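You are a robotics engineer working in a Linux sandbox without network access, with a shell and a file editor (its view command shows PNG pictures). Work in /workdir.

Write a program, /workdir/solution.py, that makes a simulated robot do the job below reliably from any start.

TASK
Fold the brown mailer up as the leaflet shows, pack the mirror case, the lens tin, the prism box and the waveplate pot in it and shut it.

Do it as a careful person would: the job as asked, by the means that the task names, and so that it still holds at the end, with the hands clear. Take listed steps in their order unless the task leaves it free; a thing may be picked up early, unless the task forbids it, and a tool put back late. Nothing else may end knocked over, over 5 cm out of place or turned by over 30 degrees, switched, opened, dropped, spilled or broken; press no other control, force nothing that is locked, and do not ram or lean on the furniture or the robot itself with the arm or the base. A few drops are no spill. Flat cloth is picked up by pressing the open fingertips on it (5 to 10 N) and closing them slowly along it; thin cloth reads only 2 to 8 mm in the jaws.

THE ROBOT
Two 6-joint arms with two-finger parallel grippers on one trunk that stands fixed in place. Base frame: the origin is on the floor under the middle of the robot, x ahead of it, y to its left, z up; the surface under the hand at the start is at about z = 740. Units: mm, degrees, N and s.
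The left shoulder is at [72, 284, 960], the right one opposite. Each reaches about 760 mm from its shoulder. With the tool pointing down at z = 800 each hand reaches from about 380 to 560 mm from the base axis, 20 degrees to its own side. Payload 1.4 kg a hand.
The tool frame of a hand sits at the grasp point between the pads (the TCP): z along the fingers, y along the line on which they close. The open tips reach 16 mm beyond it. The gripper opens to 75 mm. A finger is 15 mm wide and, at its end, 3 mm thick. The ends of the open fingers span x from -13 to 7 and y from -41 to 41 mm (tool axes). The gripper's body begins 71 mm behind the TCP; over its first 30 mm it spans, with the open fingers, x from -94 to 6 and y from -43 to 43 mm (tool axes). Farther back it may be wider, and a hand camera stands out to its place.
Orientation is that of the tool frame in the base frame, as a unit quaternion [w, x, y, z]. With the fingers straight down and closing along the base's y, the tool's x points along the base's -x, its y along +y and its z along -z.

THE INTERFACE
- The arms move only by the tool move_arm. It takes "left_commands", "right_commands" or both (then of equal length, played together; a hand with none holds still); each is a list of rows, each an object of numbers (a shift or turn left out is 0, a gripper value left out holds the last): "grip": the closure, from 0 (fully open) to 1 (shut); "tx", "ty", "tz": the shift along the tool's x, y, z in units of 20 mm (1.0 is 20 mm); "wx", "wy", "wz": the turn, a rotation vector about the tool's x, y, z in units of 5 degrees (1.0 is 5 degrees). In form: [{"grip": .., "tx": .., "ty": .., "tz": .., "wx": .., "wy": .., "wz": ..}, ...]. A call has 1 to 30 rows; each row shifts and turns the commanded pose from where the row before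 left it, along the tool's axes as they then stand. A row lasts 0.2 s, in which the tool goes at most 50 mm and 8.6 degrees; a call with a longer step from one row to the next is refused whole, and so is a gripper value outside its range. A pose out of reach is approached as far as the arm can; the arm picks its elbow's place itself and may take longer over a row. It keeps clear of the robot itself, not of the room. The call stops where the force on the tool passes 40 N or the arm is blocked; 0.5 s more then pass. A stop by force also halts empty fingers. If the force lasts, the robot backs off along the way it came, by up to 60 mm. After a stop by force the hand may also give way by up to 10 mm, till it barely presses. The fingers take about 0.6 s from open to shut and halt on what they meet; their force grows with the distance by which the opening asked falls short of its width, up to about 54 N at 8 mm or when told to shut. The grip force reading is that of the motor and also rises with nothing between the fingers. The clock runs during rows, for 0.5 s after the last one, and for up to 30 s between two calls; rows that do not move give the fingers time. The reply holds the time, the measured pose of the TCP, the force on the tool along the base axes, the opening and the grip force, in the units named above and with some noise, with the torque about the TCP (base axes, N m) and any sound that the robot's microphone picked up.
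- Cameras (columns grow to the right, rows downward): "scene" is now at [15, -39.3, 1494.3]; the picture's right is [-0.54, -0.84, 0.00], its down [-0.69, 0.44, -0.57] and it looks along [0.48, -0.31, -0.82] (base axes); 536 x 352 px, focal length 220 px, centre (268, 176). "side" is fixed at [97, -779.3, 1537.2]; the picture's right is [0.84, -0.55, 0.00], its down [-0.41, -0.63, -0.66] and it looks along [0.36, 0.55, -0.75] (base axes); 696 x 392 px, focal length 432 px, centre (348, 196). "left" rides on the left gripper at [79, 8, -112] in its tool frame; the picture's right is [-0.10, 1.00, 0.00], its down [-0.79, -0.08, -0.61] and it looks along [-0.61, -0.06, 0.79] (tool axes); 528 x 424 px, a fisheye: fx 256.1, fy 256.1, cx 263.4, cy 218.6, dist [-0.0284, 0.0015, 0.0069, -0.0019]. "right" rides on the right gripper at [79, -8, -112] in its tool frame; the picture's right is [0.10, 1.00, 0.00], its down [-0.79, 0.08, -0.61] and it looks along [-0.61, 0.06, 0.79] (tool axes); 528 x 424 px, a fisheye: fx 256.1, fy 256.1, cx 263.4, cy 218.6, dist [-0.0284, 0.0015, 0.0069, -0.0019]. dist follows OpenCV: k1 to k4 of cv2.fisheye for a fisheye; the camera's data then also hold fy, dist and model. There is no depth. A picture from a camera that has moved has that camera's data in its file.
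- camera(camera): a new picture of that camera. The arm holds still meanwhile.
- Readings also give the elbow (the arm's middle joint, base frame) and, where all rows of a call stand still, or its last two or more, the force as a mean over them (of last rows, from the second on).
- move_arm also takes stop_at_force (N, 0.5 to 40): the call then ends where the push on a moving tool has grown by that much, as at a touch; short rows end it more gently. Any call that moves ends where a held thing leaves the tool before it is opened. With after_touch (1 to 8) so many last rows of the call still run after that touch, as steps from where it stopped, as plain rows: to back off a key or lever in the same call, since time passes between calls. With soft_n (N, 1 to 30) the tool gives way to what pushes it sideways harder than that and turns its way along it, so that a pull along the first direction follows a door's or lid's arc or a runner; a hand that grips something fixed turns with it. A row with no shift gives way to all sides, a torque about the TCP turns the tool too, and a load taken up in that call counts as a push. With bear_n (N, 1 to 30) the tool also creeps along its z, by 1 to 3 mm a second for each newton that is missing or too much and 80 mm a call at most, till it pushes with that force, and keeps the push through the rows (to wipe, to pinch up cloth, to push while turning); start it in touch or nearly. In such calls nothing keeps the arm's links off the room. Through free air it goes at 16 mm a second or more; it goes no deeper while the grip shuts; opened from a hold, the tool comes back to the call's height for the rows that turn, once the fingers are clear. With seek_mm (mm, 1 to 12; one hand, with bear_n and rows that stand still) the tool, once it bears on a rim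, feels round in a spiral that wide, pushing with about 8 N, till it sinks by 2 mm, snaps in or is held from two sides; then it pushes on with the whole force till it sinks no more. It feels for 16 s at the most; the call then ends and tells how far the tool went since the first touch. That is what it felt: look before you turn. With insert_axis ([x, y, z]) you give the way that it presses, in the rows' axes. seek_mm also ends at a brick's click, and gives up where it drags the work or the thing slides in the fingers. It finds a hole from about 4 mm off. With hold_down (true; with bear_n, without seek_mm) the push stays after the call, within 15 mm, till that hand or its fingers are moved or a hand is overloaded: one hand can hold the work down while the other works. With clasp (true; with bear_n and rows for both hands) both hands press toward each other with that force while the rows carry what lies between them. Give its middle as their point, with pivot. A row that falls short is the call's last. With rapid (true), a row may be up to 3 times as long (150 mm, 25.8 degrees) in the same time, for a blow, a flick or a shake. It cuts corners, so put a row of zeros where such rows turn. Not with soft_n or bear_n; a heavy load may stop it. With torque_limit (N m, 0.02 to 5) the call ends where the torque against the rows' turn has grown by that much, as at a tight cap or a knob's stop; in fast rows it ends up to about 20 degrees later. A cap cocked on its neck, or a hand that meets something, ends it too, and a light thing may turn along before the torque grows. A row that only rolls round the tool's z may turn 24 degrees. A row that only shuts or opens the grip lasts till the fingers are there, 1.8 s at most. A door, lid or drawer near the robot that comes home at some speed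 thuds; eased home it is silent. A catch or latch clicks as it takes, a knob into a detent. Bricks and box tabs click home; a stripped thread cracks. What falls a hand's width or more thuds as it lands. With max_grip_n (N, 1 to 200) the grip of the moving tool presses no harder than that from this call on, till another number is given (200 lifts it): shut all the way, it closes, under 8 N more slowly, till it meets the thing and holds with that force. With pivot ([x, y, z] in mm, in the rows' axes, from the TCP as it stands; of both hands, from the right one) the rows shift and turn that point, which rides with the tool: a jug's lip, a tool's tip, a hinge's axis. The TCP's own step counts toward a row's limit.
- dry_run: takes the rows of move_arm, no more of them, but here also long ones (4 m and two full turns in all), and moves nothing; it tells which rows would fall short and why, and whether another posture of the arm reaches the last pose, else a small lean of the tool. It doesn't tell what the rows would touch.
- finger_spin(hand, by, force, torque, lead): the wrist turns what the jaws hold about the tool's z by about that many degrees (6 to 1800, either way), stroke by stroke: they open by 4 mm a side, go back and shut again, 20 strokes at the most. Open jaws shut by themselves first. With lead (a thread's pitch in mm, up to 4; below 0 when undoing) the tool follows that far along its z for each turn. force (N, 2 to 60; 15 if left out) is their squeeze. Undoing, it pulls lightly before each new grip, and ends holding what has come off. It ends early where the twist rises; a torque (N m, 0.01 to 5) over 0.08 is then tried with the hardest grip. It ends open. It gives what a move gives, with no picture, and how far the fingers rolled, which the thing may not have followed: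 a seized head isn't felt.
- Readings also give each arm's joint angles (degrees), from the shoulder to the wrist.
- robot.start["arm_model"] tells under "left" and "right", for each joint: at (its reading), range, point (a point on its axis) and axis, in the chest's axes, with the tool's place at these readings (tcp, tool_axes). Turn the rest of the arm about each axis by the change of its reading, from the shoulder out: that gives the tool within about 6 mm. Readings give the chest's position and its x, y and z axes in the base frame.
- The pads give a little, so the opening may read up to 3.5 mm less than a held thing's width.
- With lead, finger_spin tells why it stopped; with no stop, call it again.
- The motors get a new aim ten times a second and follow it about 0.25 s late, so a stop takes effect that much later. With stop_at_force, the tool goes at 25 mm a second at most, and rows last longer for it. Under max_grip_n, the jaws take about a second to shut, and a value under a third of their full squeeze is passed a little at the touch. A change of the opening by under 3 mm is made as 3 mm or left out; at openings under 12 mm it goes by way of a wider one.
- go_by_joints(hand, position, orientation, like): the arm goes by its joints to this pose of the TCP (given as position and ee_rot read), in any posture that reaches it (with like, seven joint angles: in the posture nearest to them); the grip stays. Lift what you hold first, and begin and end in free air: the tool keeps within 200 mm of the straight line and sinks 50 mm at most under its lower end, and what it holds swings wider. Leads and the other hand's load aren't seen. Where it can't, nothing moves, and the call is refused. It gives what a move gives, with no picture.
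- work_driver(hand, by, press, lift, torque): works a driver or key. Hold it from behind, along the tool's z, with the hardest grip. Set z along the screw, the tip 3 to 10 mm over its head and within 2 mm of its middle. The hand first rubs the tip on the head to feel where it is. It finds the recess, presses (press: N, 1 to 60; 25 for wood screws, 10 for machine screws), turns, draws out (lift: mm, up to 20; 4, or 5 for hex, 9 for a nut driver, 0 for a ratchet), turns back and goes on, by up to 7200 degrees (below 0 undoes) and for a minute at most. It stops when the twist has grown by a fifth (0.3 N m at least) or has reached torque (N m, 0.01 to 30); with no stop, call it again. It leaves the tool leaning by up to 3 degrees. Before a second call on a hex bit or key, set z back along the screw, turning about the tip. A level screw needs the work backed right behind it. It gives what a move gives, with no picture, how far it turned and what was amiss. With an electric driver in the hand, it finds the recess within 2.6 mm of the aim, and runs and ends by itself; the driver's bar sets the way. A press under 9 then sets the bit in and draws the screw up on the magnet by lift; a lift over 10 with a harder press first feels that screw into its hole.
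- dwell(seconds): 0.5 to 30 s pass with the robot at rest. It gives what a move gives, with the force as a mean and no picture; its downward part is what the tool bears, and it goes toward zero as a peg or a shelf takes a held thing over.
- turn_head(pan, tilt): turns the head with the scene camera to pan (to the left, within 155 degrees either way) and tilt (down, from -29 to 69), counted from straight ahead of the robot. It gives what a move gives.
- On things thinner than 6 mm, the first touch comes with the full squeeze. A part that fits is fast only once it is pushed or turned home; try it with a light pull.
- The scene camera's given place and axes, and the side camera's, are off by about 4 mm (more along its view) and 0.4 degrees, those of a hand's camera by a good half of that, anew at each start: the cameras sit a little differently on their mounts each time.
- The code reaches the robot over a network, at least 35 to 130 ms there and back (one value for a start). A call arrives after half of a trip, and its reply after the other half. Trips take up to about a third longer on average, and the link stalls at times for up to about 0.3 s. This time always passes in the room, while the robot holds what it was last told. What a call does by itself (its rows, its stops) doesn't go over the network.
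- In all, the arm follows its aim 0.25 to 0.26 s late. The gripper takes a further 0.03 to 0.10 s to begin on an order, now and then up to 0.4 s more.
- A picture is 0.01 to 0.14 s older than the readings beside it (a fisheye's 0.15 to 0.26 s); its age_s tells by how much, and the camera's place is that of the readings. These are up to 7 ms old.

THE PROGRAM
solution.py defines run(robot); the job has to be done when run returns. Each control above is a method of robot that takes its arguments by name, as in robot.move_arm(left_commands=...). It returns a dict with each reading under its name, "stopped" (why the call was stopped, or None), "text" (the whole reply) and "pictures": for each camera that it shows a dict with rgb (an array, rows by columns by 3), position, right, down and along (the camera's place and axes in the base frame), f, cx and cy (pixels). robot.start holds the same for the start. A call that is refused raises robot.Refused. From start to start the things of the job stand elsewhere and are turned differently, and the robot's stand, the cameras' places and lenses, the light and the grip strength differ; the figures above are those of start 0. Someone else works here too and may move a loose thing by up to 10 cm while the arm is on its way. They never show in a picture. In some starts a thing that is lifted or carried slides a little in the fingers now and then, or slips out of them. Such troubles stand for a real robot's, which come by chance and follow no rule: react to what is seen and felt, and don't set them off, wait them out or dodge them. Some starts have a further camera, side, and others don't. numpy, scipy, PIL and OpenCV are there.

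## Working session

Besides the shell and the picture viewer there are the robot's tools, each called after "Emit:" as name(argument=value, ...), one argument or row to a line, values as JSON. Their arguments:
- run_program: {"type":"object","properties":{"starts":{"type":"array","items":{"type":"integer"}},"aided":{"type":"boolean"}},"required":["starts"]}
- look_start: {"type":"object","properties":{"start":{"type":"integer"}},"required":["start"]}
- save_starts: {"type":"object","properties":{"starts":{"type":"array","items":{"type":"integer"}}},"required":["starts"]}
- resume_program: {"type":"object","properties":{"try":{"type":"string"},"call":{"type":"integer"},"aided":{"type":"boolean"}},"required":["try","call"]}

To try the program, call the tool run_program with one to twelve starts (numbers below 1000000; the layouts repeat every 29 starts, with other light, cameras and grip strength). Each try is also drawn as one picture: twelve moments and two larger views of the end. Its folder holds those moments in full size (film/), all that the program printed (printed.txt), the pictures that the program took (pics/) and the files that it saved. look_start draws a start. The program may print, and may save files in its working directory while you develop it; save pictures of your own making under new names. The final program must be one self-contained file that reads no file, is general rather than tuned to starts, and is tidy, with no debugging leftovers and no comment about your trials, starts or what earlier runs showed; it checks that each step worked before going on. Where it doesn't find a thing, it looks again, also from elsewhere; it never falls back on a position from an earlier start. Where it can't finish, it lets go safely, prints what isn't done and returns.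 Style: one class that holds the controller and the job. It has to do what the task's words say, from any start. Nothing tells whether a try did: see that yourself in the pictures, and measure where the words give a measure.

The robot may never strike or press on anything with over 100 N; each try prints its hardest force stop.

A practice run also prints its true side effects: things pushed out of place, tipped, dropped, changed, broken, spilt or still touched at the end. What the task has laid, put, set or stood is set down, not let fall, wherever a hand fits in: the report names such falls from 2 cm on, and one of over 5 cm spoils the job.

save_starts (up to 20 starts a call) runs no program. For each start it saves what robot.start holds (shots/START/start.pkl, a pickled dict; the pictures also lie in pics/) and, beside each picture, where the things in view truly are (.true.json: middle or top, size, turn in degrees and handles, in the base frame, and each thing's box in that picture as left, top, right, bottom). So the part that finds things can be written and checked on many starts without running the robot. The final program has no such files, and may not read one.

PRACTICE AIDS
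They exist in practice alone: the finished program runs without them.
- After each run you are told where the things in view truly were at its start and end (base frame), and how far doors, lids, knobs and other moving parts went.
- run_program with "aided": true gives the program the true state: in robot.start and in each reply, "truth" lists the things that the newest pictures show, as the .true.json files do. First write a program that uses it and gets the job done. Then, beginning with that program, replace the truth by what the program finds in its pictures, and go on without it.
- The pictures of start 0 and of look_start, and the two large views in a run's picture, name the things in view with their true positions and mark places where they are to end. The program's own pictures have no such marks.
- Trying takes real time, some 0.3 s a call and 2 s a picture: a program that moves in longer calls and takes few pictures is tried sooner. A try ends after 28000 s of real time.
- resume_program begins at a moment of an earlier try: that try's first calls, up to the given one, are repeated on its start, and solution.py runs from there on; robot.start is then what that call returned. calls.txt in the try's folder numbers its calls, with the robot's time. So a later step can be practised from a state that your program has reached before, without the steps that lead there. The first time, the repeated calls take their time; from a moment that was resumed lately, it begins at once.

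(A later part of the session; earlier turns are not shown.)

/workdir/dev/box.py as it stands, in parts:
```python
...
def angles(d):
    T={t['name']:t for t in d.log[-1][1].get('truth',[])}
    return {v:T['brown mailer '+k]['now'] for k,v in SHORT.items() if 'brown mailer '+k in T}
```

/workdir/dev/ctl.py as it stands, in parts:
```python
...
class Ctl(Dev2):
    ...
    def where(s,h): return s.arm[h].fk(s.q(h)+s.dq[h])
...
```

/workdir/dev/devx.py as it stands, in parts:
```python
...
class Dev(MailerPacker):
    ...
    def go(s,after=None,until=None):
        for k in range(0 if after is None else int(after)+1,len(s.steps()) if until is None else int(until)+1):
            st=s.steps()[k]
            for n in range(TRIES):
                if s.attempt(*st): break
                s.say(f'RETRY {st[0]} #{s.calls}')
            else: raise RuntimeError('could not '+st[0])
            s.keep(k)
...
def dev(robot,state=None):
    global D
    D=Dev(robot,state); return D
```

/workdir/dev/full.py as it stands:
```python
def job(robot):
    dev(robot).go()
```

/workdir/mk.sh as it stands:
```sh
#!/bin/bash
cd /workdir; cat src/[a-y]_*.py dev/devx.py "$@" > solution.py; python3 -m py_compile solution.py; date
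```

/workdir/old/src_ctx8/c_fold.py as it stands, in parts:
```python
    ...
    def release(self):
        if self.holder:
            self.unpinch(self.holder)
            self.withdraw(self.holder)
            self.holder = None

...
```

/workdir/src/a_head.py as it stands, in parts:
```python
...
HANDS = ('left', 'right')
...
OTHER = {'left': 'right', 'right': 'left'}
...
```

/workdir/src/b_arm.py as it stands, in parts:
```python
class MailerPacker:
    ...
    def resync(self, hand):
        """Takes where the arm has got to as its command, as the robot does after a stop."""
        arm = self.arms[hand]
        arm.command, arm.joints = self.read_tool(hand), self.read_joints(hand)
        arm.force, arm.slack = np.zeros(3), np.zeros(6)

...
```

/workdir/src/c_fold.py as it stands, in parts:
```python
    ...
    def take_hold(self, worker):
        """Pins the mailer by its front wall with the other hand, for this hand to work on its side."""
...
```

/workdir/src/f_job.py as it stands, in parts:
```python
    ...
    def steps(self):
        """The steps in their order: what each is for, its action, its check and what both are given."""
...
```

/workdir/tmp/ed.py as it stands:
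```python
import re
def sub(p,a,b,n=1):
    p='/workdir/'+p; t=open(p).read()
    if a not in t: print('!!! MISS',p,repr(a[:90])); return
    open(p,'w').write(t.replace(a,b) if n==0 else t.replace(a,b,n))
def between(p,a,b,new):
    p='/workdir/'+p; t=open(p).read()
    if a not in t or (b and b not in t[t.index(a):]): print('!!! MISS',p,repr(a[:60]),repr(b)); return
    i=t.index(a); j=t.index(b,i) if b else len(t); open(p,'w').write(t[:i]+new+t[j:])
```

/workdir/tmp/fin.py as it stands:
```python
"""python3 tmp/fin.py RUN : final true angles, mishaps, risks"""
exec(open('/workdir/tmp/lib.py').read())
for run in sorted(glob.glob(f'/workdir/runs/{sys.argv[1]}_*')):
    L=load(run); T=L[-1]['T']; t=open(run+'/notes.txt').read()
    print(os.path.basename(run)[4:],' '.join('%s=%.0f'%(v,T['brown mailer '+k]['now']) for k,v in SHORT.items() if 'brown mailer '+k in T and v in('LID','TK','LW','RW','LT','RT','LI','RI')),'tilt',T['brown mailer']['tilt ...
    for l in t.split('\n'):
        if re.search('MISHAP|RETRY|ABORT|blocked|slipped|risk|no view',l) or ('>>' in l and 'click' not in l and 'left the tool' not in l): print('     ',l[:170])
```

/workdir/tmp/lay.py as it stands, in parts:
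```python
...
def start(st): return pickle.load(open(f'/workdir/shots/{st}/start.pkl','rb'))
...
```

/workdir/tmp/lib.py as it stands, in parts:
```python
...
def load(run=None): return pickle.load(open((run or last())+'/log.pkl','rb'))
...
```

```bash
cd /workdir; python3 tmp/fin.py 081; sed -n '/== state 11/,$p' runs/081_start202/notes.txt | cut -c1-190
```

```text
start108 LID=91 TK=89 LT=94 LI=85 RT=93 RI=86 LW=95 RW=95 tilt 0
       ! swing left risk 1.4 ends [58 6]
       ! swing left risk 0.9 ends [106 4]
start200 LID=91 TK=89 LT=93 LI=86 RT=95 RI=84 LW=95 RW=94 tilt 0
       ! swing left risk 0.9 ends [102 4]
start201 LID=91 TK=89 LT=94 LI=86 RT=95 RI=86 LW=95 RW=95 tilt 0
       ! swing left risk 1.0 ends [105 4]
start202 LID=2 TK=-1 LT=82 LI=97 RT=83 RI=96 LW=1 RW=-1 tilt 0
       ! swing right risk 2.0 ends [58 1]
       ! swing right risk 0.9 ends [1 145]
       >> 301 stopped in row 11 (right hand): the force on the tool passed its limit at 40 N (the readings are from after the stop); the commanded pose is now the measured one
      MISHAP roll the right side in: stopped in row 11 (right hand): the force on the tool passed its limit at 40 N (the readings are from after the stop); the commanded pose i
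      RETRY roll the right side in #311
      RETRY roll the right side in #365
      RETRY roll the right side in #404
      RETRY roll the right side in #443
      ABORT #443 RuntimeError('could not roll the right side in') go:1867
start203 LID=91 TK=89 LT=94 LI=86 RT=95 RI=86 LW=95 RW=94 tilt 0
       ! swing left risk 0.9 ends [106 4]
start204 LID=91 TK=89 LT=94 LI=86 RT=95 RI=85 LW=95 RW=95 tilt 0
       ! swing left risk 1.0 ends [100 3]
       ! swing left risk 4.1 ends [-15 3]
start205 LID=91 TK=89 LT=93 LI=86 RT=94 RI=85 LW=94 RW=95 tilt 0
       ! swing right risk 0.5 ends [58 9]
       ! swing left risk 1.2 ends [102 3]
start206 LID=91 TK=89 LT=94 LI=86 RT=95 RI=85 LW=94 RW=92 tilt 0
      RETRY fold the right wing #315
       ! swing left risk 1.1 ends [105 3]
start207 LID=91 TK=89 LT=86 LI=94 RT=95 RI=85 LW=94 RW=95 tilt 0
       ! swing left risk 1.1 ends [100 3]
start208 LID=91 TK=89 LT=93 LI=86 RT=88 RI=91 LW=95 RW=94 tilt 0
       ! swing right risk 0.6 ends [58 7]
       ! swing left risk 1.1 ends [98 3]
== state 11 roll the left side in call 280
 fit 0.94 FW~91(89) BW~87(88) LID~3(2) #285 d=1,-1,-0
pinch #288 d=1,1,0 | l [-69 -65 38] e[-1 2 3] F[0 0 4] w2.3
 fit 0.92 FW~91(89) BW~87(88) #290 d=-1,0,-0
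T #294 d=-1,0,0 RBE=89 RO=83 RT=92 RI=13 | r [100 -5 53] e[-2 -4 -3] F[0 0 4] w55.8
I #295 d=-1,0,0 RO=89 RT=98 RI=50 | r [88 0 17] e[-5 3 4] F[1 -2 2] w40.3
pinch 33.0 #297 d=-2,0,0 RT=70 RI=110 | r [104 2 16] e[-1 5 -1] F[-1 3 -1] w8.6
drag #298 d=-2,0,0 | r [102 3 18] e[-3 6 10] F[-1 -1 24] w8.6
pinch 10.8 #300 d=-2,0,0 RT=76 RI=105 | r [104 -1 15] e[-1 2 -2] F[-1 -1 0] w9.2
 >> 301 heard: click, click
 >> 301 stopped in row 11 (right hand): the force on the tool passed its limit at 40 N (the readings are from after the stop); the commanded pose is now the measured one
MISHAP roll the right side in: stopped in row 11 (right hand): the force on the tool passed its limit at 40 N (the readings are from after the stop); the commanded pose is now the measured o
 fit 0.92 w1044/2762/5083 LID~4(2) #311 d=-0,-0,-0
RETRY roll the right side in #311
 fit 0.91 FW~91(89) BW~88(88) LID~3(2) #312 d=-0,-1,0
pinch #315 d=-0,-0,0 BW=89 | l [-36 -66 37] e[0 1 2] F[0 -1 2] w2.3
 fit 0.94 FW~91(89) BW~88(89) LID~4(2) #321 d=0,-0,0
pinch #324 d=-1,-2,0 FW=89 | l [-68 -69 36] e[0 -2 1] F[-1 0 2] w2.3
 fit 0.93 FW~91(89) BW~89(89) #326 d=-2,-1,-0
T #330 d=-2,-1,0 | r [113 -17 40] e[12 -15 -16] F[0 0 0] w55.8
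I #331 d=-2,-1,0 | r [94 -6 12] e[1 -3 -1] F[1 -2 0] w42.9
pinch 34.0 #333 d=-2,-1,0 | r [106 -6 11] e[1 -3 -6] F[-2 1 0] w8.6
drag #334 d=-2,-1,0 | r [102 -3 14] e[-3 0 6] F[0 -1 23] w8.6
pinch 10.4 #336 d=-2,0,0 | r [105 -6 11] e[0 -3 -6] F[-1 1 0] w9.2
drag #337 d=-2,0,0 | r [102 -4 8] e[-3 -1 0] F[-1 1 19] w9.2
pinch 36.6 #339 d=-2,0,0 | r [106 -4 12] e[1 -1 -5] F[-1 1 -1] w8.6
drag #340 d=-2,0,0 | r [103 -3 14] e[-2 0 6] F[0 -1 24] w8.6
pinch 34.2 #342 d=-2,0,0 | r [106 -4 12] e[1 -1 -5] F[-1 2 0] w8.6
drag #343 d=-2,0,0 | r [102 -3 15] e[-3 0 7] F[0 0 23] w8.6
pinch 10.2 #345 d=-2,0,0 | r [105 -6 12] e[0 -3 -5] F[-1 2 0] w9.2
drag #346 d=-2,0,0 | r [102 -3 8] e[-3 0 0] F[-1 1 18] w9.2
pinch 36.5 #348 d=-2,0,0 | r [106 -6 11] e[1 -3 -6] F[-1 3 0] w8.6
drag #349 d=-2,0,0 | r [103 -5 13] e[-2 -2 5] F[0 0 22] w8.6
pinch 35.6 #351 d=-2,0,0 | r [105 -6 11] e[1 -3 -6] F[-1 1 0] w8.6
drag #352 d=-2,0,0 | r [102 -5 13] e[-2 -2 5] F[0 0 23] w8.6
pinch 10.2 #354 d=-2,0,0 | r [105 -6 11] e[1 -3 -6] F[0 1 0] w9.2
drag #355 d=-2,0,0 | r [103 -4 8] e[-2 -1 0] F[-1 0 17] w9.2
pinch 21.8 #357 d=-1,0,0 | r [105 -6 12] e[1 -3 -5] F[0 1 0] w8.9
drag #358 d=-1,0,0 | r [102 -3 14] e[-3 0 6] F[0 -1 24] w8.9
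pinch 36.7 #360 d=-1,0,0 | r [106 -6 13] e[1 -3 -4] F[0 0 1] w8.6
drag #361 d=-1,0,0 | r [103 -5 14] e[-1 -2 6] F[0 0 24] w8.6
 fit 0.93 w457/2217/4530 LID~3(2) #365 d=-1,-1,-0
RETRY roll the right side in #365
T #369 d=-1,-1,0 | r [112 -18 40] e[10 -17 -16] F[0 0 1] w56.1
I #370 d=-1,-1,0 | r [95 -7 12] e[1 -4 -1] F[1 -1 0] w42.6
pinch 33.4 #372 d=-1,-1,0 | r [106 -6 11] e[1 -3 -6] F[-2 2 0] w8.6
drag #373 d=-1,-1,0 | r [102 -4 14] e[-3 -1 6] F[-1 -1 22] w8.6
pinch 9.8 #375 d=-1,-1,0 | r [106 -7 11] e[1 -4 -6] F[0 1 1] w9.2
drag #376 d=-1,-1,0 | r [102 -4 8] e[-3 -1 0] F[0 0 18] w9.2
pinch 21.4 #378 d=-1,-1,0 | r [106 -6 11] e[1 -3 -6] F[0 0 0] w8.9
drag #379 d=-1,-1,0 | r [101 -4 14] e[-3 -1 6] F[-1 -1 23] w8.9
pinch 38.1 #381 d=-1,-1,0 | r [105 -6 11] e[1 -3 -6] F[0 2 0] w8.6
drag #382 d=-1,-1,0 | r [101 -4 14] e[-4 -1 6] F[0 -1 24] w8.6
pinch 34.5 #384 d=-1,-1,0 | r [105 -7 11] e[0 -4 -6] F[0 1 0] w8.6
drag #385 d=-1,-1,0 | r [102 -3 14] e[-3 0 6] F[-1 -2 23] w8.6
pinch 33.9 #387 d=-1,-1,0 | r [106 -6 11] e[1 -3 -6] F[0 0 -1] w8.6
drag #388 d=-1,-1,0 | r [103 -5 13] e[-2 -2 5] F[0 0 23] w8.6
pinch 35.1 #390 d=-1,-1,0 | r [105 -7 11] e[0 -4 -6] F[0 2 0] w8.6
drag #391 d=-1,-1,0 | r [102 -4 14] e[-2 -1 6] F[0 -1 23] w8.6
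pinch 9.8 #393 d=-1,-1,0 | r [105 -8 11] e[0 -5 -6] F[0 0 0] w9.2
drag #394 d=-1,-1,0 | r [102 -5 8] e[-3 -2 0] F[-1 1 18] w9.2
pinch 36.0 #396 d=-1,-1,0 | r [105 -6 10] e[1 -3 -7] F[-1 1 0] w8.6
drag #397 d=-1,-1,0 | r [102 -4 13] e[-3 -1 5] F[0 0 23] w8.6
pinch 10.0 #399 d=-1,-1,0 | r [105 -7 12] e[0 -4 -5] F[0 1 0] w9.2
drag #400 d=-1,-1,0 | r [103 -5 13] e[-2 -2 5] F[0 -1 24] w8.6
 fit 0.93 w439/2164/4460 LID~3(2) #404 d=-1,-0,-0
RETRY roll the right side in #404
T #408 d=-1,-0,0 | r [111 -18 40] e[10 -17 -16] F[0 0 1] w56.4
I #409 d=-1,-0,0 | r [93 -8 10] e[0 -5 -3] F[1 -1 1] w42.6
pinch 35.3 #411 d=-1,-0,0 | r [105 -7 10] e[1 -4 -7] F[0 2 0] w8.6
drag #412 d=-1,-0,0 | r [102 -6 11] e[-2 -3 3] F[0 -1 23] w8.6
pinch 10.6 #414 d=-1,-0,0 | r [105 -7 11] e[0 -4 -6] F[0 1 0] w9.2
drag #415 d=-1,-0,0 | r [102 -4 7] e[-3 -1 -1] F[0 0 20] w9.2
pinch 21.8 #417 d=-1,-0,0 | r [106 -8 8] e[1 -5 -9] F[0 1 0] w8.9
drag #418 d=-1,-0,0 | r [102 -6 10] e[-3 -3 2] F[0 -1 23] w8.9
pinch 36.8 #420 d=-1,-0,0 | r [106 -7 10] e[1 -4 -7] F[0 1 0] w8.6
drag #421 d=-1,-0,0 | r [102 -5 13] e[-3 -2 5] F[1 -1 24] w8.6
pinch 35.9 #423 d=-1,-0,0 | r [105 -7 11] e[0 -4 -6] F[0 1 0] w8.6
drag #424 d=-1,-0,0 | r [103 -6 13] e[-2 -3 5] F[-1 0 24] w8.6
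pinch 34.0 #426 d=-1,-0,0 | r [105 -7 11] e[1 -4 -6] F[0 -1 0] w8.6
drag #427 d=-1,-0,0 | r [102 -5 13] e[-2 -2 5] F[0 -1 24] w8.6
pinch 34.8 #429 d=-1,-0,0 | r [105 -8 11] e[0 -5 -6] F[-1 2 1] w8.6
drag #430 d=-1,-0,0 | r [103 -5 13] e[-2 -2 5] F[0 -1 24] w8.6
pinch 10.4 #432 d=-1,-0,0 | r [106 -8 11] e[1 -5 -6] F[0 0 0] w9.2
drag #433 d=-1,-0,0 | r [102 -6 7] e[-3 -3 -1] F[0 0 20] w9.2
pinch 21.2 #435 d=-1,-0,0 | r [106 -9 9] e[1 -6 -8] F[-1 2 0] w8.9
drag #436 d=-1,-0,0 | r [103 -8 11] e[-2 -5 3] F[-1 0 23] w8.9
pinch 37.5 #438 d=-1,-0,0 | r [105 -9 9] e[0 -6 -8] F[-1 1 1] w8.6
drag #439 d=-1,-0,0 | r [103 -7 11] e[-2 -4 3] F[0 0 22] w8.6
 fit 0.93 w447/2214/4511 LID~3(2) #443 d=-2,-1,-0
RETRY roll the right side in #443
ABORT #443 RuntimeError('could not roll the right side in') go:1867
end #445 d=-2,-1,-0
```

```bash
cd /workdir && grep -n "clicks\|locked" src/*.py dev/devx.py tmp/dry.py; grep -B6 -A4 "risk 4.1" runs/081_start204/notes.txt | cut -c1-170; grep -B5 -A8 "RETRY fold the right wing" runs/081_start206/notes.txt | cut -c1-170
```

```text
src/b_arm.py:18:        self.locked = []          # the sides whose tabs have clicked home
src/b_arm.py:26:        self.clicks = 0
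src/b_arm.py:145:        self.clicks += ' '.join(re.findall(r'heard: (.*)', reply['text'])).count('click')
src/c_fold.py:280:        if worker in self.locked:
src/c_fold.py:283:        self.clicks = 0
src/c_fold.py:304:            if self.clicks > 1:
src/c_fold.py:308:        if self.clicks:
src/c_fold.py:311:            self.locked.append(worker)
src/d_see.py:46:        if len(self.locked) == len(HANDS):     # the box's shaded walls are hardly browner than the table at their feet
src/e_things.py:272:            self.note('blocked', hand)
src/f_job.py:145:    def side_is_locked(self, worker):
src/f_job.py:148:        return worker in self.locked and self.angles[panels[0]] > 80
src/f_job.py:192:            *[(f'roll the {hand} side in', self.roll_side, self.side_is_locked, hand) for hand in (first, second)],
tmp/dry.py:11:        s.clicks+=2; return {'stopped':None,'text':''}
 fit 0.96 LID~-1(-2) #325 d=-1,-1,-0
wing max #328 d=-1,-1,0 LID=-8 RW=172 | r [62 72 108] e[0 4 -3] F[0 -2 0] w0.0
 fit 0.96 w251/356/1456 LID~-1(-2) RW~97(95) #332 d=-0,-1,0 LID=-2 RW=95
== state 14 fold the right wing call 332
 ! swing left risk 1.0 ends [100 3]
 fit 0.95 LID~-0(-0) #336 d=-1,0,0 LT=95 LI=85
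 ! swing left risk 4.1 ends [-15 3]
 fit 0.95 LID~-0(-1) #341 d=0,-0,0
tuck grip #344 d=2,3,-2 LID=1 | r [19 69 221] e[-1 1 -6] F[-2 -1 0] w2.2
tuck max #345 d=2,3,-2 LID=-38 TK=108 | r [23 136 171] e[3 6 1] F[1 0 5] w2.2
 fit 0.94 w377/640 LID~-15(-17) TK~55(55) #353 d=0,1,0 LID=-17 TK=55
== state 12 roll the left side in call 298
 fit 0.93 LID~2(2) LW~0(0) RW~2(1) #304 d=-0,-1,-0
 fit 0.92 LID~2(2) #308 d=-1,0,-1
wing max #311 d=-7,4,4 FW=90 LID=-9 RW=153 | r [67 81 120] e[5 13 9] F[1 -1 0] w0.0
 fit 0.94 w472/510/824 LID~-1(-2) RW~85(82) #315 d=-1,0,0 LID=-2 RW=82
RETRY fold the right wing #315
 fit 0.93 LID~-1(-2) #319 d=-1,0,-1
wing max #322 d=-1,0,1 LID=-9 RW=172 | r [64 74 113] e[2 6 2] F[0 -3 -1] w0.0
 fit 0.94 w470/575/1614 LID~-1(-1) RW~98(95) #326 d=-0,-1,0 LID=-1 RW=95
== state 13 fold the right wing call 326
 fit 0.94 LID~-1(-1) #331 d=-0,-1,0
wing max #334 d=-0,-1,0 LID=-9 LW=172 | l [66 74 112] e[4 6 1] F[2 -2 -1] w0.0
 fit 0.94 w633/716/1757 LID~-1(-2) LW~95(94) #338 d=-1,-1,0 LID=-2 LW=94
== state 14 fold the left wing call 338
```

```bash
cd /workdir && cat src/e_things.py
```

```text
    # ------------------------------------------------------------------ the things

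    @staticmethod
    def match_thing(picture, camera, name, middle, reach, step, taken=(), inside=False):
        """The best match for a thing within reach of a middle and away from taken places: score, [x, y, yaw]."""
        low, level = np.subtract(middle, reach + 40), TABLE + inside * CARD + HEIGHT
        image = np.log(blur(top_view(picture, camera, low, [2 * reach + 80] * 2, step, level), .7))
        image -= blur(image, SHADE / step)
        drift = cast(camera, np.array([*middle, level - HEIGHT]), level) - middle
        length, width, is_round = THINGS[name][:3]
        yaws = np.arange(0, 90 if length == width else 180, 15 if is_round or reach > 150 else 5)
        templates = [thing_template(name, yaw, drift, step, BROWN if inside else 1) for yaw in yaws]
        scores = np.array([cv2.matchTemplate(image, template, cv2.TM_CCOEFF_NORMED) for template in templates])
        low = low + step * (len(templates[0]) - 1) / 2
        x, y = np.meshgrid(*[start + step * np.arange(count) for start, count in zip(low, scores.shape[:0:-1])])
        allowed = (x > 140) & (x < 780)
        for place in taken:
            allowed &= np.hypot(x - place[0], y - place[1]) > 36
        best = np.array(np.unravel_index((scores * allowed).argmax(), scores.shape))
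        peak, between = scores[tuple(best)], np.zeros(3)
        for axis, offset in enumerate(np.eye(3, dtype=int)):
            before, after = (scores[tuple((best + sign * offset) % scores.shape)] for sign in (-1, 1))
            between[axis] = np.clip((after - before) / (2 * max(2 * peak - before - after, 1e-6)), -.5, .5)
        yaw, row, column = best + between
        return peak, np.array([low[0] + step * column, low[1] + step * row, yaw * yaws[1]])

    def match_things(self, picture, camera, names, taken=()):
        """Searches the whole table for these things. Gives the score and the place of each."""
        taken, found = list(taken), {}
        while len(found) < len(names):
            matches = []
            for name in set(names) - set(found):
                for y in (-350, 350):
                    place = self.match_thing(picture, camera, name, np.array([480, y]), 350, 3., taken)[1]
                    matches.append((*self.match_thing(picture, camera, name, place[:2], 8, 1.5, taken), name))
            score, place, name = max(matches, key=lambda match: match[0])
            found[name] = score, place
            taken.append(place)
        return found

    def find_things(self):
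        """Looks for things outside the mailer, and seeks those that are neither seen nor packed from other places."""
        found, floor = {}, [(x, y, 0) for x in range(-75, 76, 30) for y in range(-45, 46, 30)]
        inside = list(apply(self.mailer, floor)) if self.angles else []

        def search(picture, camera):
            missing = [name for name in THINGS if name not in found]
            matches = self.match_things(picture, camera, missing, inside + list(found.values()))
            found.update({name: place for name, (score, place) in matches.items()
                          if score > (.66 if name in self.packed else .55)})
            self.note('things %s' % {name[:4]: round(float(score), 2) for name, (score, place) in matches.items()})
            return all(name in found or name in self.packed for name in THINGS)

        self.home()
        if not search(*self.glance()):
            self.swing({hand: aim((250, -SIDE[hand] * 230, 1000), lean(SIDE[hand] * 20, -15)) for hand in HANDS}, WORLD)
            complete = search(*self.glance())
            self.home()
            for (x, y, z, heading), hand in product(SEARCH_VIEWS, HANDS):
                if not complete:
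                    self.swing({hand: aim((x, -SIDE[hand] * y, z), lean(-SIDE[hand] * heading))}, WORLD, still=2)
                    complete = search(*self.look(hand))
                    self.home(hand)
        self.things, self.packed = found, [name for name in self.packed if name not in found]

    @staticmethod
    def holding(place, heading, pitch, height, width=None):
        """The waypoint of a hand round a thing, leant back by a pitch, with its fingertips at a height."""
        return aim((*place[:2], TABLE + height), turn(z=heading) @ lean(0, -pitch), width=width)

    def grasp(self, hand, name, place, pitches):
        """The best heading and pitch at which a hand takes a thing at a place, or None."""
        length, width, is_round = THINGS[name][:3]
        bearing = self.facing(hand, place)[0]
        turns = np.arange(0, 360, 15 if is_round else 90 if length == width else 180)
        headings = sorted(wrap(turns + (0 if is_round else place[2] - bearing)), key=abs) + bearing
        others = [footprint(other, lie).astype(np.float32) for other, lie in self.things.items() if other != name]
        for pitch, heading in product(pitches, headings):
            ahead, across = polar(heading), polar(heading + 90)
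            low_parts = [(place[:2] + along * ahead + side * (width / 2 + 14) * across, 7)
                         for along in (-10, 0, 10) for side in (-1, 1)]
            if not -20 < pitch < 40:
                low_parts.append((place[:2] - 3.5 * pitch * ahead, 45))
            clear = all(cv2.pointPolygonTest(other, spot.tolist(), True) < -room
                        for other in others for spot, room in low_parts)
            if clear and self.can_hold(hand, place, heading, pitch):
                return heading, pitch
        return None

    def can_hold(self, hand, place, heading, pitch):
        return all(self.reaches(hand, self.holding(place, heading, pitch, height)) for height in (7, 45, 90))

    def pick(self, hand, name, pitches):
        """Looks at a thing from close by and lifts it a little. Tells whether it found a way to take it."""
        width, place, moved = THINGS[name][1], self.things[name], np.inf
        for _ in range(4):
            grasp = self.grasp(hand, name, place, pitches)
            if grasp is None:
                return False
            if moved < 25:
                break
            self.swing({hand: self.holding(place, *grasp, 90, 75)}, WORLD, still=1)
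            others = [lie for other, lie in self.things.items() if other != name]
            score, seen = self.match_thing(*self.look(hand), name, place[:2], 30, 1., others)
            self.note(f'see {name} {score:.2f} {seen - place}', thing=(name, seen))
            if score < .48:
                return False
            moved, place = np.hypot(*(seen - place)[:2]), seen
        self.things[name] = place
        self.move({hand: [self.holding(place, *grasp, 40, min(75, width + 24))]}, WORLD)
        self.guide({hand: [self.holding(place, *grasp, 28)]}, (1, 1, 1), WORLD)
        self.move({hand: [self.holding(place, *grasp, 8)]}, WORLD, mm=10, still=1)
        self.note('down', hand, frame=WORLD)
        if self.tool(hand)[2] @ (0, 0, TIP, 1) > TABLE + 15:
            raise RuntimeError(f'the fingers do not get down beside the {name}')
        self.move({hand: [self.holding(place, *grasp, 8, 0)]}, WORLD, still=3)
        self.carrying = hand, name, np.r_[place[:2], grasp[0]], grasp[1]
        self.bear([self.holding(place, *grasp, 36)], WORLD, mm=15)
        return True

    def holds(self):
        hand, name = self.carrying[:2]
        return abs(self.now[hand + '_width'] - THINGS[name][1] + 1.5) < 5

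    def bear(self, path, frame=None, **pace):
        """Carries the thing that is held along waypoints, and checks that it is still there."""
        self.move({self.carrying[0]: path}, frame, **pace)
        if not self.holds():
            raise RuntimeError(f'the {self.carrying[1]} is not in the fingers')

    def let_go(self):
        """Opens the carrying hand a little wider than its thing and lifts it straight up."""
        (hand, name, *_), self.carrying = self.carrying, None
        here = self.aimed(hand)
        self.move({hand: [aim(apply(here, (0, 0, TIP)), here[:3, :3], width=THINGS[name][1] + 7)]}, WORLD, still=3)
        self.rise(hand, height=40)

    def set_down(self, place):
        """Lowers the thing that is held onto the table at a place [x, y, heading]."""
        hand, _, _, pitch = self.carrying
        self.bear([self.holding(place, place[2], pitch, 14)], WORLD, mm=25)
        self.bear([self.holding(place, place[2], pitch, 6)], WORLD, mm=4, still=1)
        self.let_go()
        self.rise(hand, height=90)

    def crowded(self, goal):
        """The part of the table's map that the mailer and the low hands sweep, on the way to this lie and after."""
        start = np.r_[apply(self.mailer, MIDDLE)[:2], yaw_of(self.mailer)]
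        end = np.r_[apply(flat(*goal), MIDDLE)[:2], start[2] + wrap(goal[2] - start[2])]
        blank = np.concatenate(panel_corners({}))
        shapes = [apply(flat(*lie) @ pose(np.negative(MIDDLE)), blank) for lie in np.linspace(start, end, 12)]
        shapes.append(apply(flat(*goal), [(x, y, 0) for x in (-110, 110) for y in (-230, 410)]))
        shapes.append(apply(flat(*UPRIGHT), [(x, y, 0) for x in (-350, 350) for y in (-30, 100)]))
        shapes.append(apply(flat(*UPRIGHT), np.c_[260 * polar(np.arange(0, 360, 15)).T, np.zeros(24)]))
        return self.swept_by(shapes)

    def swept_by(self, shapes):
        mask = np.zeros(self.table.shape, np.uint8)
        for shape in shapes:
            fill(mask, (shape[:, :2] - MAP_LOW) / MAP_STEP)
        return mask > 0

    def bare_table(self):
        """The part of the table's map where a thing can be set down."""
        picture, camera = self.glance()
        light = np.log(blur(top_view(picture, camera, MAP_LOW, MAP_SIZE, MAP_STEP).mean(-1), 1.5))
        blank = grow(self.silhouette(camera, self.mailer, {}, MAP_LOW, light.shape, MAP_STEP) > 0, 20 / MAP_STEP)
        rough = (np.hypot(*np.gradient(light, MAP_STEP)) > .006).astype(np.uint8)
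        rough = cv2.morphologyEx(rough, cv2.MORPH_OPEN, np.ones((2, 2), np.uint8))
        rough |= self.hidden(camera, MAP_LOW, light.shape, MAP_STEP)
        for place in self.things.values():
            cv2.circle(rough, ((place[:2] - MAP_LOW) / MAP_STEP).astype(int).tolist(), int(64 / MAP_STEP), 0, -1)
        patches = cv2.connectedComponents((~grow((rough > 0) & ~blank, 40 / MAP_STEP)).astype(np.uint8))[1]
        return patches == np.bincount(patches[blank])[1:].argmax() + 1

    def nearer_hand(self, name):
        return min(HANDS, key=lambda hand: self.facing(hand, self.things[name])[1])

    def is_ready(self, name, crowded):
        """Whether a thing lies out of the way, where a hand can take it as it is to be packed."""
        place = self.things[name]
        column, row = ((place[:2] - MAP_LOW) / MAP_STEP).astype(int)
        parked = name in self.parked and np.hypot(*(place - self.parked[name])[:2]) < 25
        return ((parked or not grow(crowded, 36 / MAP_STEP)[row, column])
                and self.grasp(self.nearer_hand(name), name, place, [SLOTS[name][3]]) is not None)

    def parking(self, hand, name, pitch, crowded, pitches):
        """The nearest bare place in reach at this pitch where a thing can be taken again at other pitches, or None."""
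        spots = MAP_LOW + MAP_STEP * np.argwhere(self.table & ~grow(crowded, 50 / MAP_STEP))[::7, ::-1]
        for other, place in self.things.items():
            spots = spots[(other == name) | (np.hypot(*(spots - place[:2]).T) > 90)]
        bearings, distances = self.facing(hand, spots)
        strain = np.maximum(np.abs(distances - 385 - pitch / 2) - 50, 0)
        costs = np.hypot(*(spots - self.things[name][:2]).T) + 3 * strain
        best = [index for index in np.argsort(costs) if distances[index] < 470 + 6.5 * pitch][:400:5]
        for twist, index in product((0, 45, -45), best):
            place = np.r_[spots[index], bearings[index] + twist]
            if self.can_hold(hand, place, place[2], pitch) and self.grasp(hand, name, place, pitches):
                return place
        return None

    def arc(self, hand, start, end, pitch, height):
        """Waypoints that carry a thing round an arm's foot, from one place [x, y, heading] to another."""
        foot, ends = self.arms[hand].points[0][:2], []
        for place in (start, end):
            bearing, distance = self.facing(hand, place)
            ends.append((bearing, distance, wrap(place[2] - bearing)))
        path = [self.holding(foot + distance * polar(bearing), bearing + twist, pitch, height)
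                for bearing, distance, twist in np.linspace(*ends, 9)[1:]]
        return [self.skirt(hand, waypoint) for waypoint in path[:-1]] + path[-1:]

    def set_aside(self, name, crowded):
        """Moves a thing to where it is out of the way and in easy reach. Tells whether it could take it."""
        if not self.pick(self.nearer_hand(name), name, PITCHES):
            return False
        hand, _, start, pitch = self.carrying
        place = self.parking(hand, name, pitch, crowded, [SLOTS[name][3]])
        if place is not None:
            self.parked[name] = place
        else:
            covered = self.swept_by([apply(self.mailer, np.concatenate(panel_corners(self.angles)))])
            place = self.parking(hand, name, pitch, covered, PITCHES[:PITCHES.index(pitch) or 1])
        if place is None:
            raise RuntimeError(f'there is no room for the {name}')
        self.bear(self.arc(hand, start, place, pitch, 36), WORLD, mm=25)
        self.set_down(place)
        return True

    def make_ready(self, name):
        """Shifts a thing that has come to lie where it cannot be taken for packing, or else its nearest neighbour."""
        crowded = self.swept_by([apply(self.mailer, [(x, y, 0) for x in (-200, 200) for y in (-150, 150)])])
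        place = self.parked[name] = self.things[name]
        if not self.is_ready(name, crowded):
            for other in sorted(self.things, key=lambda other: np.hypot(*(self.things[other] - place)[:2])):
                if self.set_aside(other, crowded):
                    break
            self.find_things()

    def leave_box(self, hand, pitch):
        """Takes a hand out of the open box, forward from under the wings and over its side wall."""
        self.rise(hand, height=40)
        self.move({hand: [aim((x, -25, 100), lean(90, 0, -pitch))
                          for x in (self.tip(hand)[0], SIDE[hand] * 190)]}, mm=30)

    def put_in(self, name):
        """Takes a thing from the table and sets it down in its place in the box."""
        def placing(x, y, height):
            return aim((x, y, height), lean(90, 0, -pitch))

        self.straighten()
        self.find_things()
        if name in self.things:
            self.locate(lid=2, tuck_flap=3)
            self.make_ready(name)
        if name not in self.things:
            return
        hand, (x, entry, y, pitch) = self.nearer_hand(name), SLOTS[name]
        self.side, beside = 1, SIDE[hand] * 190
        if not self.pick(hand, name, [pitch]):
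            raise RuntimeError(f'the {name} cannot be taken')
        end = np.r_[apply(self.mailer, (beside, -25, 0))[:2], yaw_of(self.mailer) + 90]
        self.bear(self.arc(hand, self.carrying[2], end, pitch, 36), WORLD, mm=30)
        self.packed.append(name)
        del self.things[name]
        self.bear([placing(beside, -25, 92), placing(x / 2, -25, 92), placing(x / 2, entry, 45)], mm=25)
        self.guide({hand: [placing(x, entry, 38)]}, (1, 1, 0), mm=10)
        for nudge in (0, -5, -10, 5):
            self.bear([placing(x, entry + nudge, 38), placing(x, entry + nudge, 16)], mm=6, still=1)
            if self.miss(hand)[2] < 7:
                break
            self.note('blocked', hand)
        self.bear([placing(x, y, 16), placing(x, y, 9)], mm=4, still=1)
        self.note('placed', hand)
        if self.miss(hand)[2] > 30:
            raise RuntimeError(f'the {name} does not get down into the box')
        self.let_go()
        self.leave_box(hand, pitch)
        self.note('packed', thing=(name, apply(self.mailer, (x, y, 0))))

    def look_inside(self, hand='left'):
        """Looks into the open box from above. Gives the places of the packed things that are seen in it."""
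        self.side, found = 1, {}
        beside, above = (aim((x, -50, 128), lean(90), width=75) for x in (-190, 0))
        self.swing({hand: beside})
        self.move({hand: [above]}, still=2)
        picture, camera = self.look(hand)
        self.move({hand: [beside]})
        for name in self.packed:
            score, place = self.match_thing(picture, camera, name, self.mailer[:2, 3], 85, 1.5, found.values(),
                                            inside=True)
            self.note(f'inside {name} {score:.2f}', thing=(name, place))
            if score > .43:
                found[name] = place
        return found

    def take_back(self):
        """Puts a thing that is still in the fingers after a mishap back where it lay."""
        hand, name, place, pitch = self.carrying
        if self.holds():
            if name in self.packed:
                self.leave_box(hand, pitch)
                self.packed.remove(name)
            tool = self.tool(hand)
            here = np.r_[apply(tool, (0, 0, TIP))[:2], yaw_of(tool) + 180]
            self.bear(self.arc(hand, here, place, pitch, 36), WORLD, mm=25)
            self.set_down(place)
        else:
            self.let_go()
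```

```bash
cd /workdir && cat > tmp/e1.py <<'EOF'
exec(open('/workdir/tmp/ed.py').read())
sub('src/b_arm.py',"        self.locked = []          # the sides whose tabs have clicked home\n","        self.tabs = dict.fromkeys(HANDS, 0)    # how many tabs of each side have clicked home\n")
sub('src/b_arm.py',"        self.clicks = 0\n","")
sub('src/b_arm.py',"        self.clicks += ' '.join(re.findall(r'heard: (.*)', reply['text'])).count('click')\n",
"""        if self.holder:
            self.tabs[OTHER[self.holder]] += ' '.join(re.findall(r'heard: (.*)', reply['text'])).count('click')
""")
sub('src/c_fold.py',"""        if worker in self.locked:
            return
        self.take_hold(worker)
        self.clicks = 0
""","""        if self.tabs[worker] > 1:
            return
        self.take_hold(worker)
""")
sub('src/c_fold.py',"if self.clicks > 1:","if self.tabs[worker] > 1:")
sub('src/c_fold.py',"        if self.clicks:\n","        if self.tabs[worker]:\n")
sub('src/c_fold.py',"            self.locked.append(worker)\n","")
sub('src/d_see.py',"if len(self.locked) == len(HANDS):     #","if all(self.tabs.values()):     #")
sub('src/f_job.py',"        return worker in self.locked and self.angles[panels[0]] > 80\n","""        if self.angles[panels[0]] < 80:
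            self.tabs[worker] = 0
        return self.tabs[worker] > 0
""")
sub('tmp/dry.py',"s.clicks+=2; return","s.tabs={h:2 if sys._getframe(3).f_code.co_name=='roll_side' and s.holder==OTHER[h] else n for h,n in s.tabs.items()}; return")
EOF
python3 tmp/e1.py; grep -h "heard" runs/0[678]*/notes.txt | sed 's/>> [0-9]*//' | sort | uniq -c; grep -h -B3 "heard" runs/0[78]*/notes.txt | grep -v "^pinch\|^drag\|heard\|^--\|^I \|^T " | cut -c1-60 | sed 's/#.*//' | sort | uniq -c | sort -rn | head; for r in runs/07[45]* runs/081*; do grep -c "^drag" $r/notes.txt; done | tr '\n' ' '
```

```text
    106   heard: click, click
      2  >> 290 stopped in row 3 (left hand): the held thing left th
      2  >> 270 stopped in row 3 (right hand): the held thing left t
      1  >> 352 stopped in row 3 (left hand): the held thing left th
      1  >> 328 stopped in row 3 (right hand): the held thing left t
      1  >> 324 stopped in row 3 (right hand): the held thing left t
      1  >> 314 stopped in row 3 (right hand): the held thing left t
      1  >> 312 stopped in row 3 (right hand): the held thing left t
      1  >> 295 stopped in row 3 (right hand): the held thing left t
      1  >> 293 stopped in row 3 (left hand): the held thing left th
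      1  >> 292 stopped in row 3 (left hand): the held thing left th
2 3 3 3 4 3 3 4 2 2 2 2 2 2 2 2 2 2 2 2 2 33 3 3 4 2 3 2 
```

```bash
cd /workdir && cat > tmp/e1.py <<'EOF'
exec(open('/workdir/tmp/ed.py').read())
sub('src/b_arm.py',"""        if self.holder:
            self.tabs[OTHER[self.holder]] += ' '.join(re.findall(r'heard: (.*)', reply['text'])).count('click')
""","""        sounds = ' '.join(re.findall(r'heard: (.*)', reply['text']))
        self.tabs['right' if self.side > 0 else 'left'] += sounds.count('click')
""")
EOF
python3 tmp/e1.py; ./mk.sh dev/full.py; python3 tmp/dry.py | tail -5; sed -n 295,303p runs/081_start202/calls.txt; grep "== state" runs/081_start202/notes.txt | tail -2
cat > dev/x1.py <<'EOF'
def job(robot):
    s=dev(robot,'runs/081_start202/11'); s.tabs={'left':2,'right':0}; s.go(11,13)
EOF
./mk.sh dev/x1.py
```

```text
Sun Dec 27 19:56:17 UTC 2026
    170 hold swing left risk 1.0 ends [101.   4.]
left time 5 236
    170 hold swing left risk 0.9 ends [105.   4.]
right time 5 236
   ('shut_lid', 1105, 'left', 4) [0.0, 81.0, 81.0] self.swing({worker: aim((200, 60, 280), lean(150, 40, 0), width=75)})
295 638.6 s move_arm
296 639.8 s move_arm
297 641.8 s move_arm
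298 644.6 s move_arm
299 647.6 s move_arm
300 649.7 s move_arm
301 652.5 s move_arm
302 654.2 s move_arm
303 655.6 s move_arm
== state 10 square the back wall call 265
== state 11 roll the left side in call 280
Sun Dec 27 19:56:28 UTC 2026
```

Emit:
resume_program(
  try="081_start202",
  call=280,
  aided=true,
)

```text
start 202: the program ran to its end; ended at 693 s after 41 calls; force stops 0; side effects: none; picture: runs/082_start202/film.png
truly, at the start (base frame, mm): brown mailer middle [432.0, 90.0, 741.0], turned 177.0 degrees; mirror case middle [341.0, 301.0, 749.0], turned -98.0 degrees; brown mailer inside top [432.0, 86.0, 743.0], turned 177.0 degrees; lens tin middle [565.0, 286.0, 749.0], turned -96.0 degrees; prism box middle [264.0, -184.0, 749.0], turned 167.0 degrees; waveplate pot middle [387.0, -358.0, 749.0], turned -106.0 degrees; brown mailer right front ear middle [303.0, 194.0, 741.0], turned to -0.0 degrees (shut 90.0, open 0.0); brown mailer front wall middle [437.0, 188.0, 741.0], turned to 0.0 degrees (shut 90.0, open 0.0); brown mailer right outer wall middle [292.0, 98.0, 741.0], turned to -0.0 degrees (shut 90.0, open 0.0); brown mailer right wall top middle [258.0, 100.0, 741.0], turned to -0.0 degrees (shut 90.0, open 0.0); brown mailer right lid wing middle [302.0, -99.0, 741.0], turned to 0.0 degrees (shut 90.0, open 0.0); brown mailer right inner wall middle [223.0, 101.0, 741.0], turned to -0.0 degrees (shut 90.0, open 0.0); brown mailer right back ear middle [293.0, 1.0, 741.0], turned to 0.0 degrees (shut 90.0, open 0.0); brown mailer lid middle [422.0, -104.0, 741.0], turned to 0.0 degrees (shut 90.0, open 0.0); brown mailer back wall middle [427.0, -8.0, 741.0], turned to -0.0 degrees (shut 90.0, open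 0.0); brown mailer tuck flap middle [417.0, -197.0, 741.0], turned to -0.0 degrees (shut 90.0, open 0.0)
truly, at the end (base frame, mm): brown mailer middle [388.0, 1.0, 741.0], turned -89.0 degrees; mirror case middle [393.0, 402.0, 749.0], turned -73.0 degrees; brown mailer inside top [392.0, 1.0, 743.0], turned -89.0 degrees; lens tin middle [565.0, 286.0, 749.0], turned -96.0 degrees; prism box middle [342.0, -483.0, 749.0], turned 147.0 degrees; waveplate pot middle [415.0, -430.0, 749.0], turned -116.0 degrees; brown mailer left lid wing middle [433.0, 97.0, 872.0], turned to 95.1 degrees (shut 90.0, open 0.0); brown mailer left wall top middle [386.0, 106.0, 805.0], turned to 82.4 degrees (shut 90.0, open 0.0); brown mailer left outer wall middle [386.0, 110.0, 773.0], turned to 89.6 degrees (shut 90.0, open 0.0); brown mailer left inner wall middle [386.0, 103.0, 774.0], turned to 96.9 degrees (shut 90.0, open 0.0); brown mailer left front ear middle [349.0, 105.0, 772.0], turned to 89.6 degrees (shut 90.0, open 0.0); brown mailer left back ear middle [423.0, 107.0, 772.0], turned to 89.6 degrees (shut 90.0, open 0.0); brown mailer right wall top middle [390.0, -104.0, 805.0], turned to 80.3 degrees (shut 90.0, open 0.0); brown mailer right lid wing middle [461.0, -118.0, 871.0], turned to -0.7 degrees (shut 90.0, open 0.0); brown mailer right front ear middle [353.0, -105.0, 772.0], turned to 89.6 degrees (shut 90.0, open 0.0); brown mailer right outer wall middle [390.0, -107.0, 773.0], turned to 89.6 degrees (shut 90.0, open 0.0)
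truly, parts that move: brown mailer right front ear turns from 90 (shut) to 0 (open) degrees: -0 at the start, -22.6 to 152.1 on the way, 89.6 at the end; brown mailer front wall turns from 90 (shut) to 0 (open) degrees: 0 at the start, 0 to 144.5 on the way, 89.4 at the end; brown mailer right outer wall turns from 90 (shut) to 0 (open) degrees: -0 at the start, -0 to 90 on the way, 89.6 at the end; brown mailer right wall top turns from 90 (shut) to 0 (open) degrees: -0 at the start, -0 to 98.2 on the way, 80.3 at the end; brown mailer right lid wing turns from 90 (shut) to 0 (open) degrees: 0 at the start, -0.8 to 0.2 on the way, -0.7 at the end; brown mailer right inner wall turns from 90 (shut) to 0 (open) degrees: -0 at the start, -0 to 110.2 on the way, 98.9 at the end; brown mailer right back ear turns from 90 (shut) to 0 (open) degrees: 0 at the start, -21.7 to 146.1 on the way, 89.6 at the end; brown mailer lid turns from 90 (shut) to 0 (open) degrees: 0 at the start, -9.5 to 4.5 on the way, -1.4 at the end
DONE 321
```

```bash
cd /workdir && cat > dev/fault.py <<'EOF'
import random
SIZES={3:26,4:13,5:14,6:19,7:19,8:14,9:19,10:8,11:14,12:24,13:14,14:8,15:15,16:28,17:28,18:28,19:28,20:30}
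class Faulty(Dev):
    countdown=None; chance=.35; only=None
    def call(s,name,**kw):
        r=super().call(name,**kw)
        if s.countdown is not None and name=='move_arm':
            s.countdown-=1
            if s.countdown<=0:
                s.countdown=None; f=sys._getframe(1); where=[]
                while f and f.f_code.co_name!='attempt':
                    if f.f_code.co_name not in('send','move','<genexpr>'): where.append(f'{f.f_code.co_name}:{f.f_lineno}')
                    f=f.f_back
                for h in HANDS: s.resync(h)
                raise RuntimeError('INJECTED '+' '.join(where))
        return r
    def attempt(s,purpose,action,check,*a):
        k=[st[0] for st in s.steps()].index(purpose)
        if k not in s.seen and k in SIZES and (s.only is None or k in s.only) and s.rng.random()<s.chance: s.countdown=s.rng.randint(1,SIZES[k])
        s.seen.add(k)
        def act(*a):
            try: action(*a)
            finally: s.countdown=None
        return super().attempt(purpose,act,check,*a)
import sys
def job(robot):
    global D
    D=s=Faulty(robot); s.seen=set(); s.rng=random.Random(int(robot.start['pictures']['scene']['rgb'].sum())); s.go()
EOF
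python3 - <<'EOF'
import pickle,re
for run in ('081_start200','081_start201'):
    L=pickle.load(open(f'/workdir/runs/{run}/log.pkl','rb')); ends=[int(x) for x in re.findall(r'== state .* call (\d+)',open(f'/workdir/runs/{run}/notes.txt').read())]
    print([(k,sum(e['name']=='move_arm' for e in L[a:b])) for k,(a,b) in enumerate(zip([0]+ends,ends))])
EOF
./mk.sh dev/fault.py
```

```text
[(0, 11), (1, 27), (2, 44), (3, 26), (4, 11), (5, 9), (6, 19), (7, 15), (8, 6), (9, 14), (10, 5), (11, 11), (12, 19), (13, 14), (14, 10), (15, 12), (16, 20), (17, 20), (18, 20), (19, 20), (20, 31)]
[(0, 11), (1, 27), (2, 19), (3, 26), (4, 11), (5, 9), (6, 19), (7, 15), (8, 6), (9, 14), (10, 5), (11, 11), (12, 19), (13, 14), (14, 10), (15, 12), (16, 20), (17, 20), (18, 20), (19, 20), (20, 27)]
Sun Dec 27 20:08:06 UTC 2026
```

```bash
cd /workdir && sed -i 's/^SIZES=.*/SIZES={3:26,4:11,5:9,6:19,7:15,8:6,9:14,10:5,11:11,12:19,13:14,14:10,15:12,16:20,17:20,18:20,19:20,20:27}/; s/chance=.35/chance=.45/' dev/fault.py && ./mk.sh dev/fault.py
```

```text
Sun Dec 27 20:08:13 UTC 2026
```

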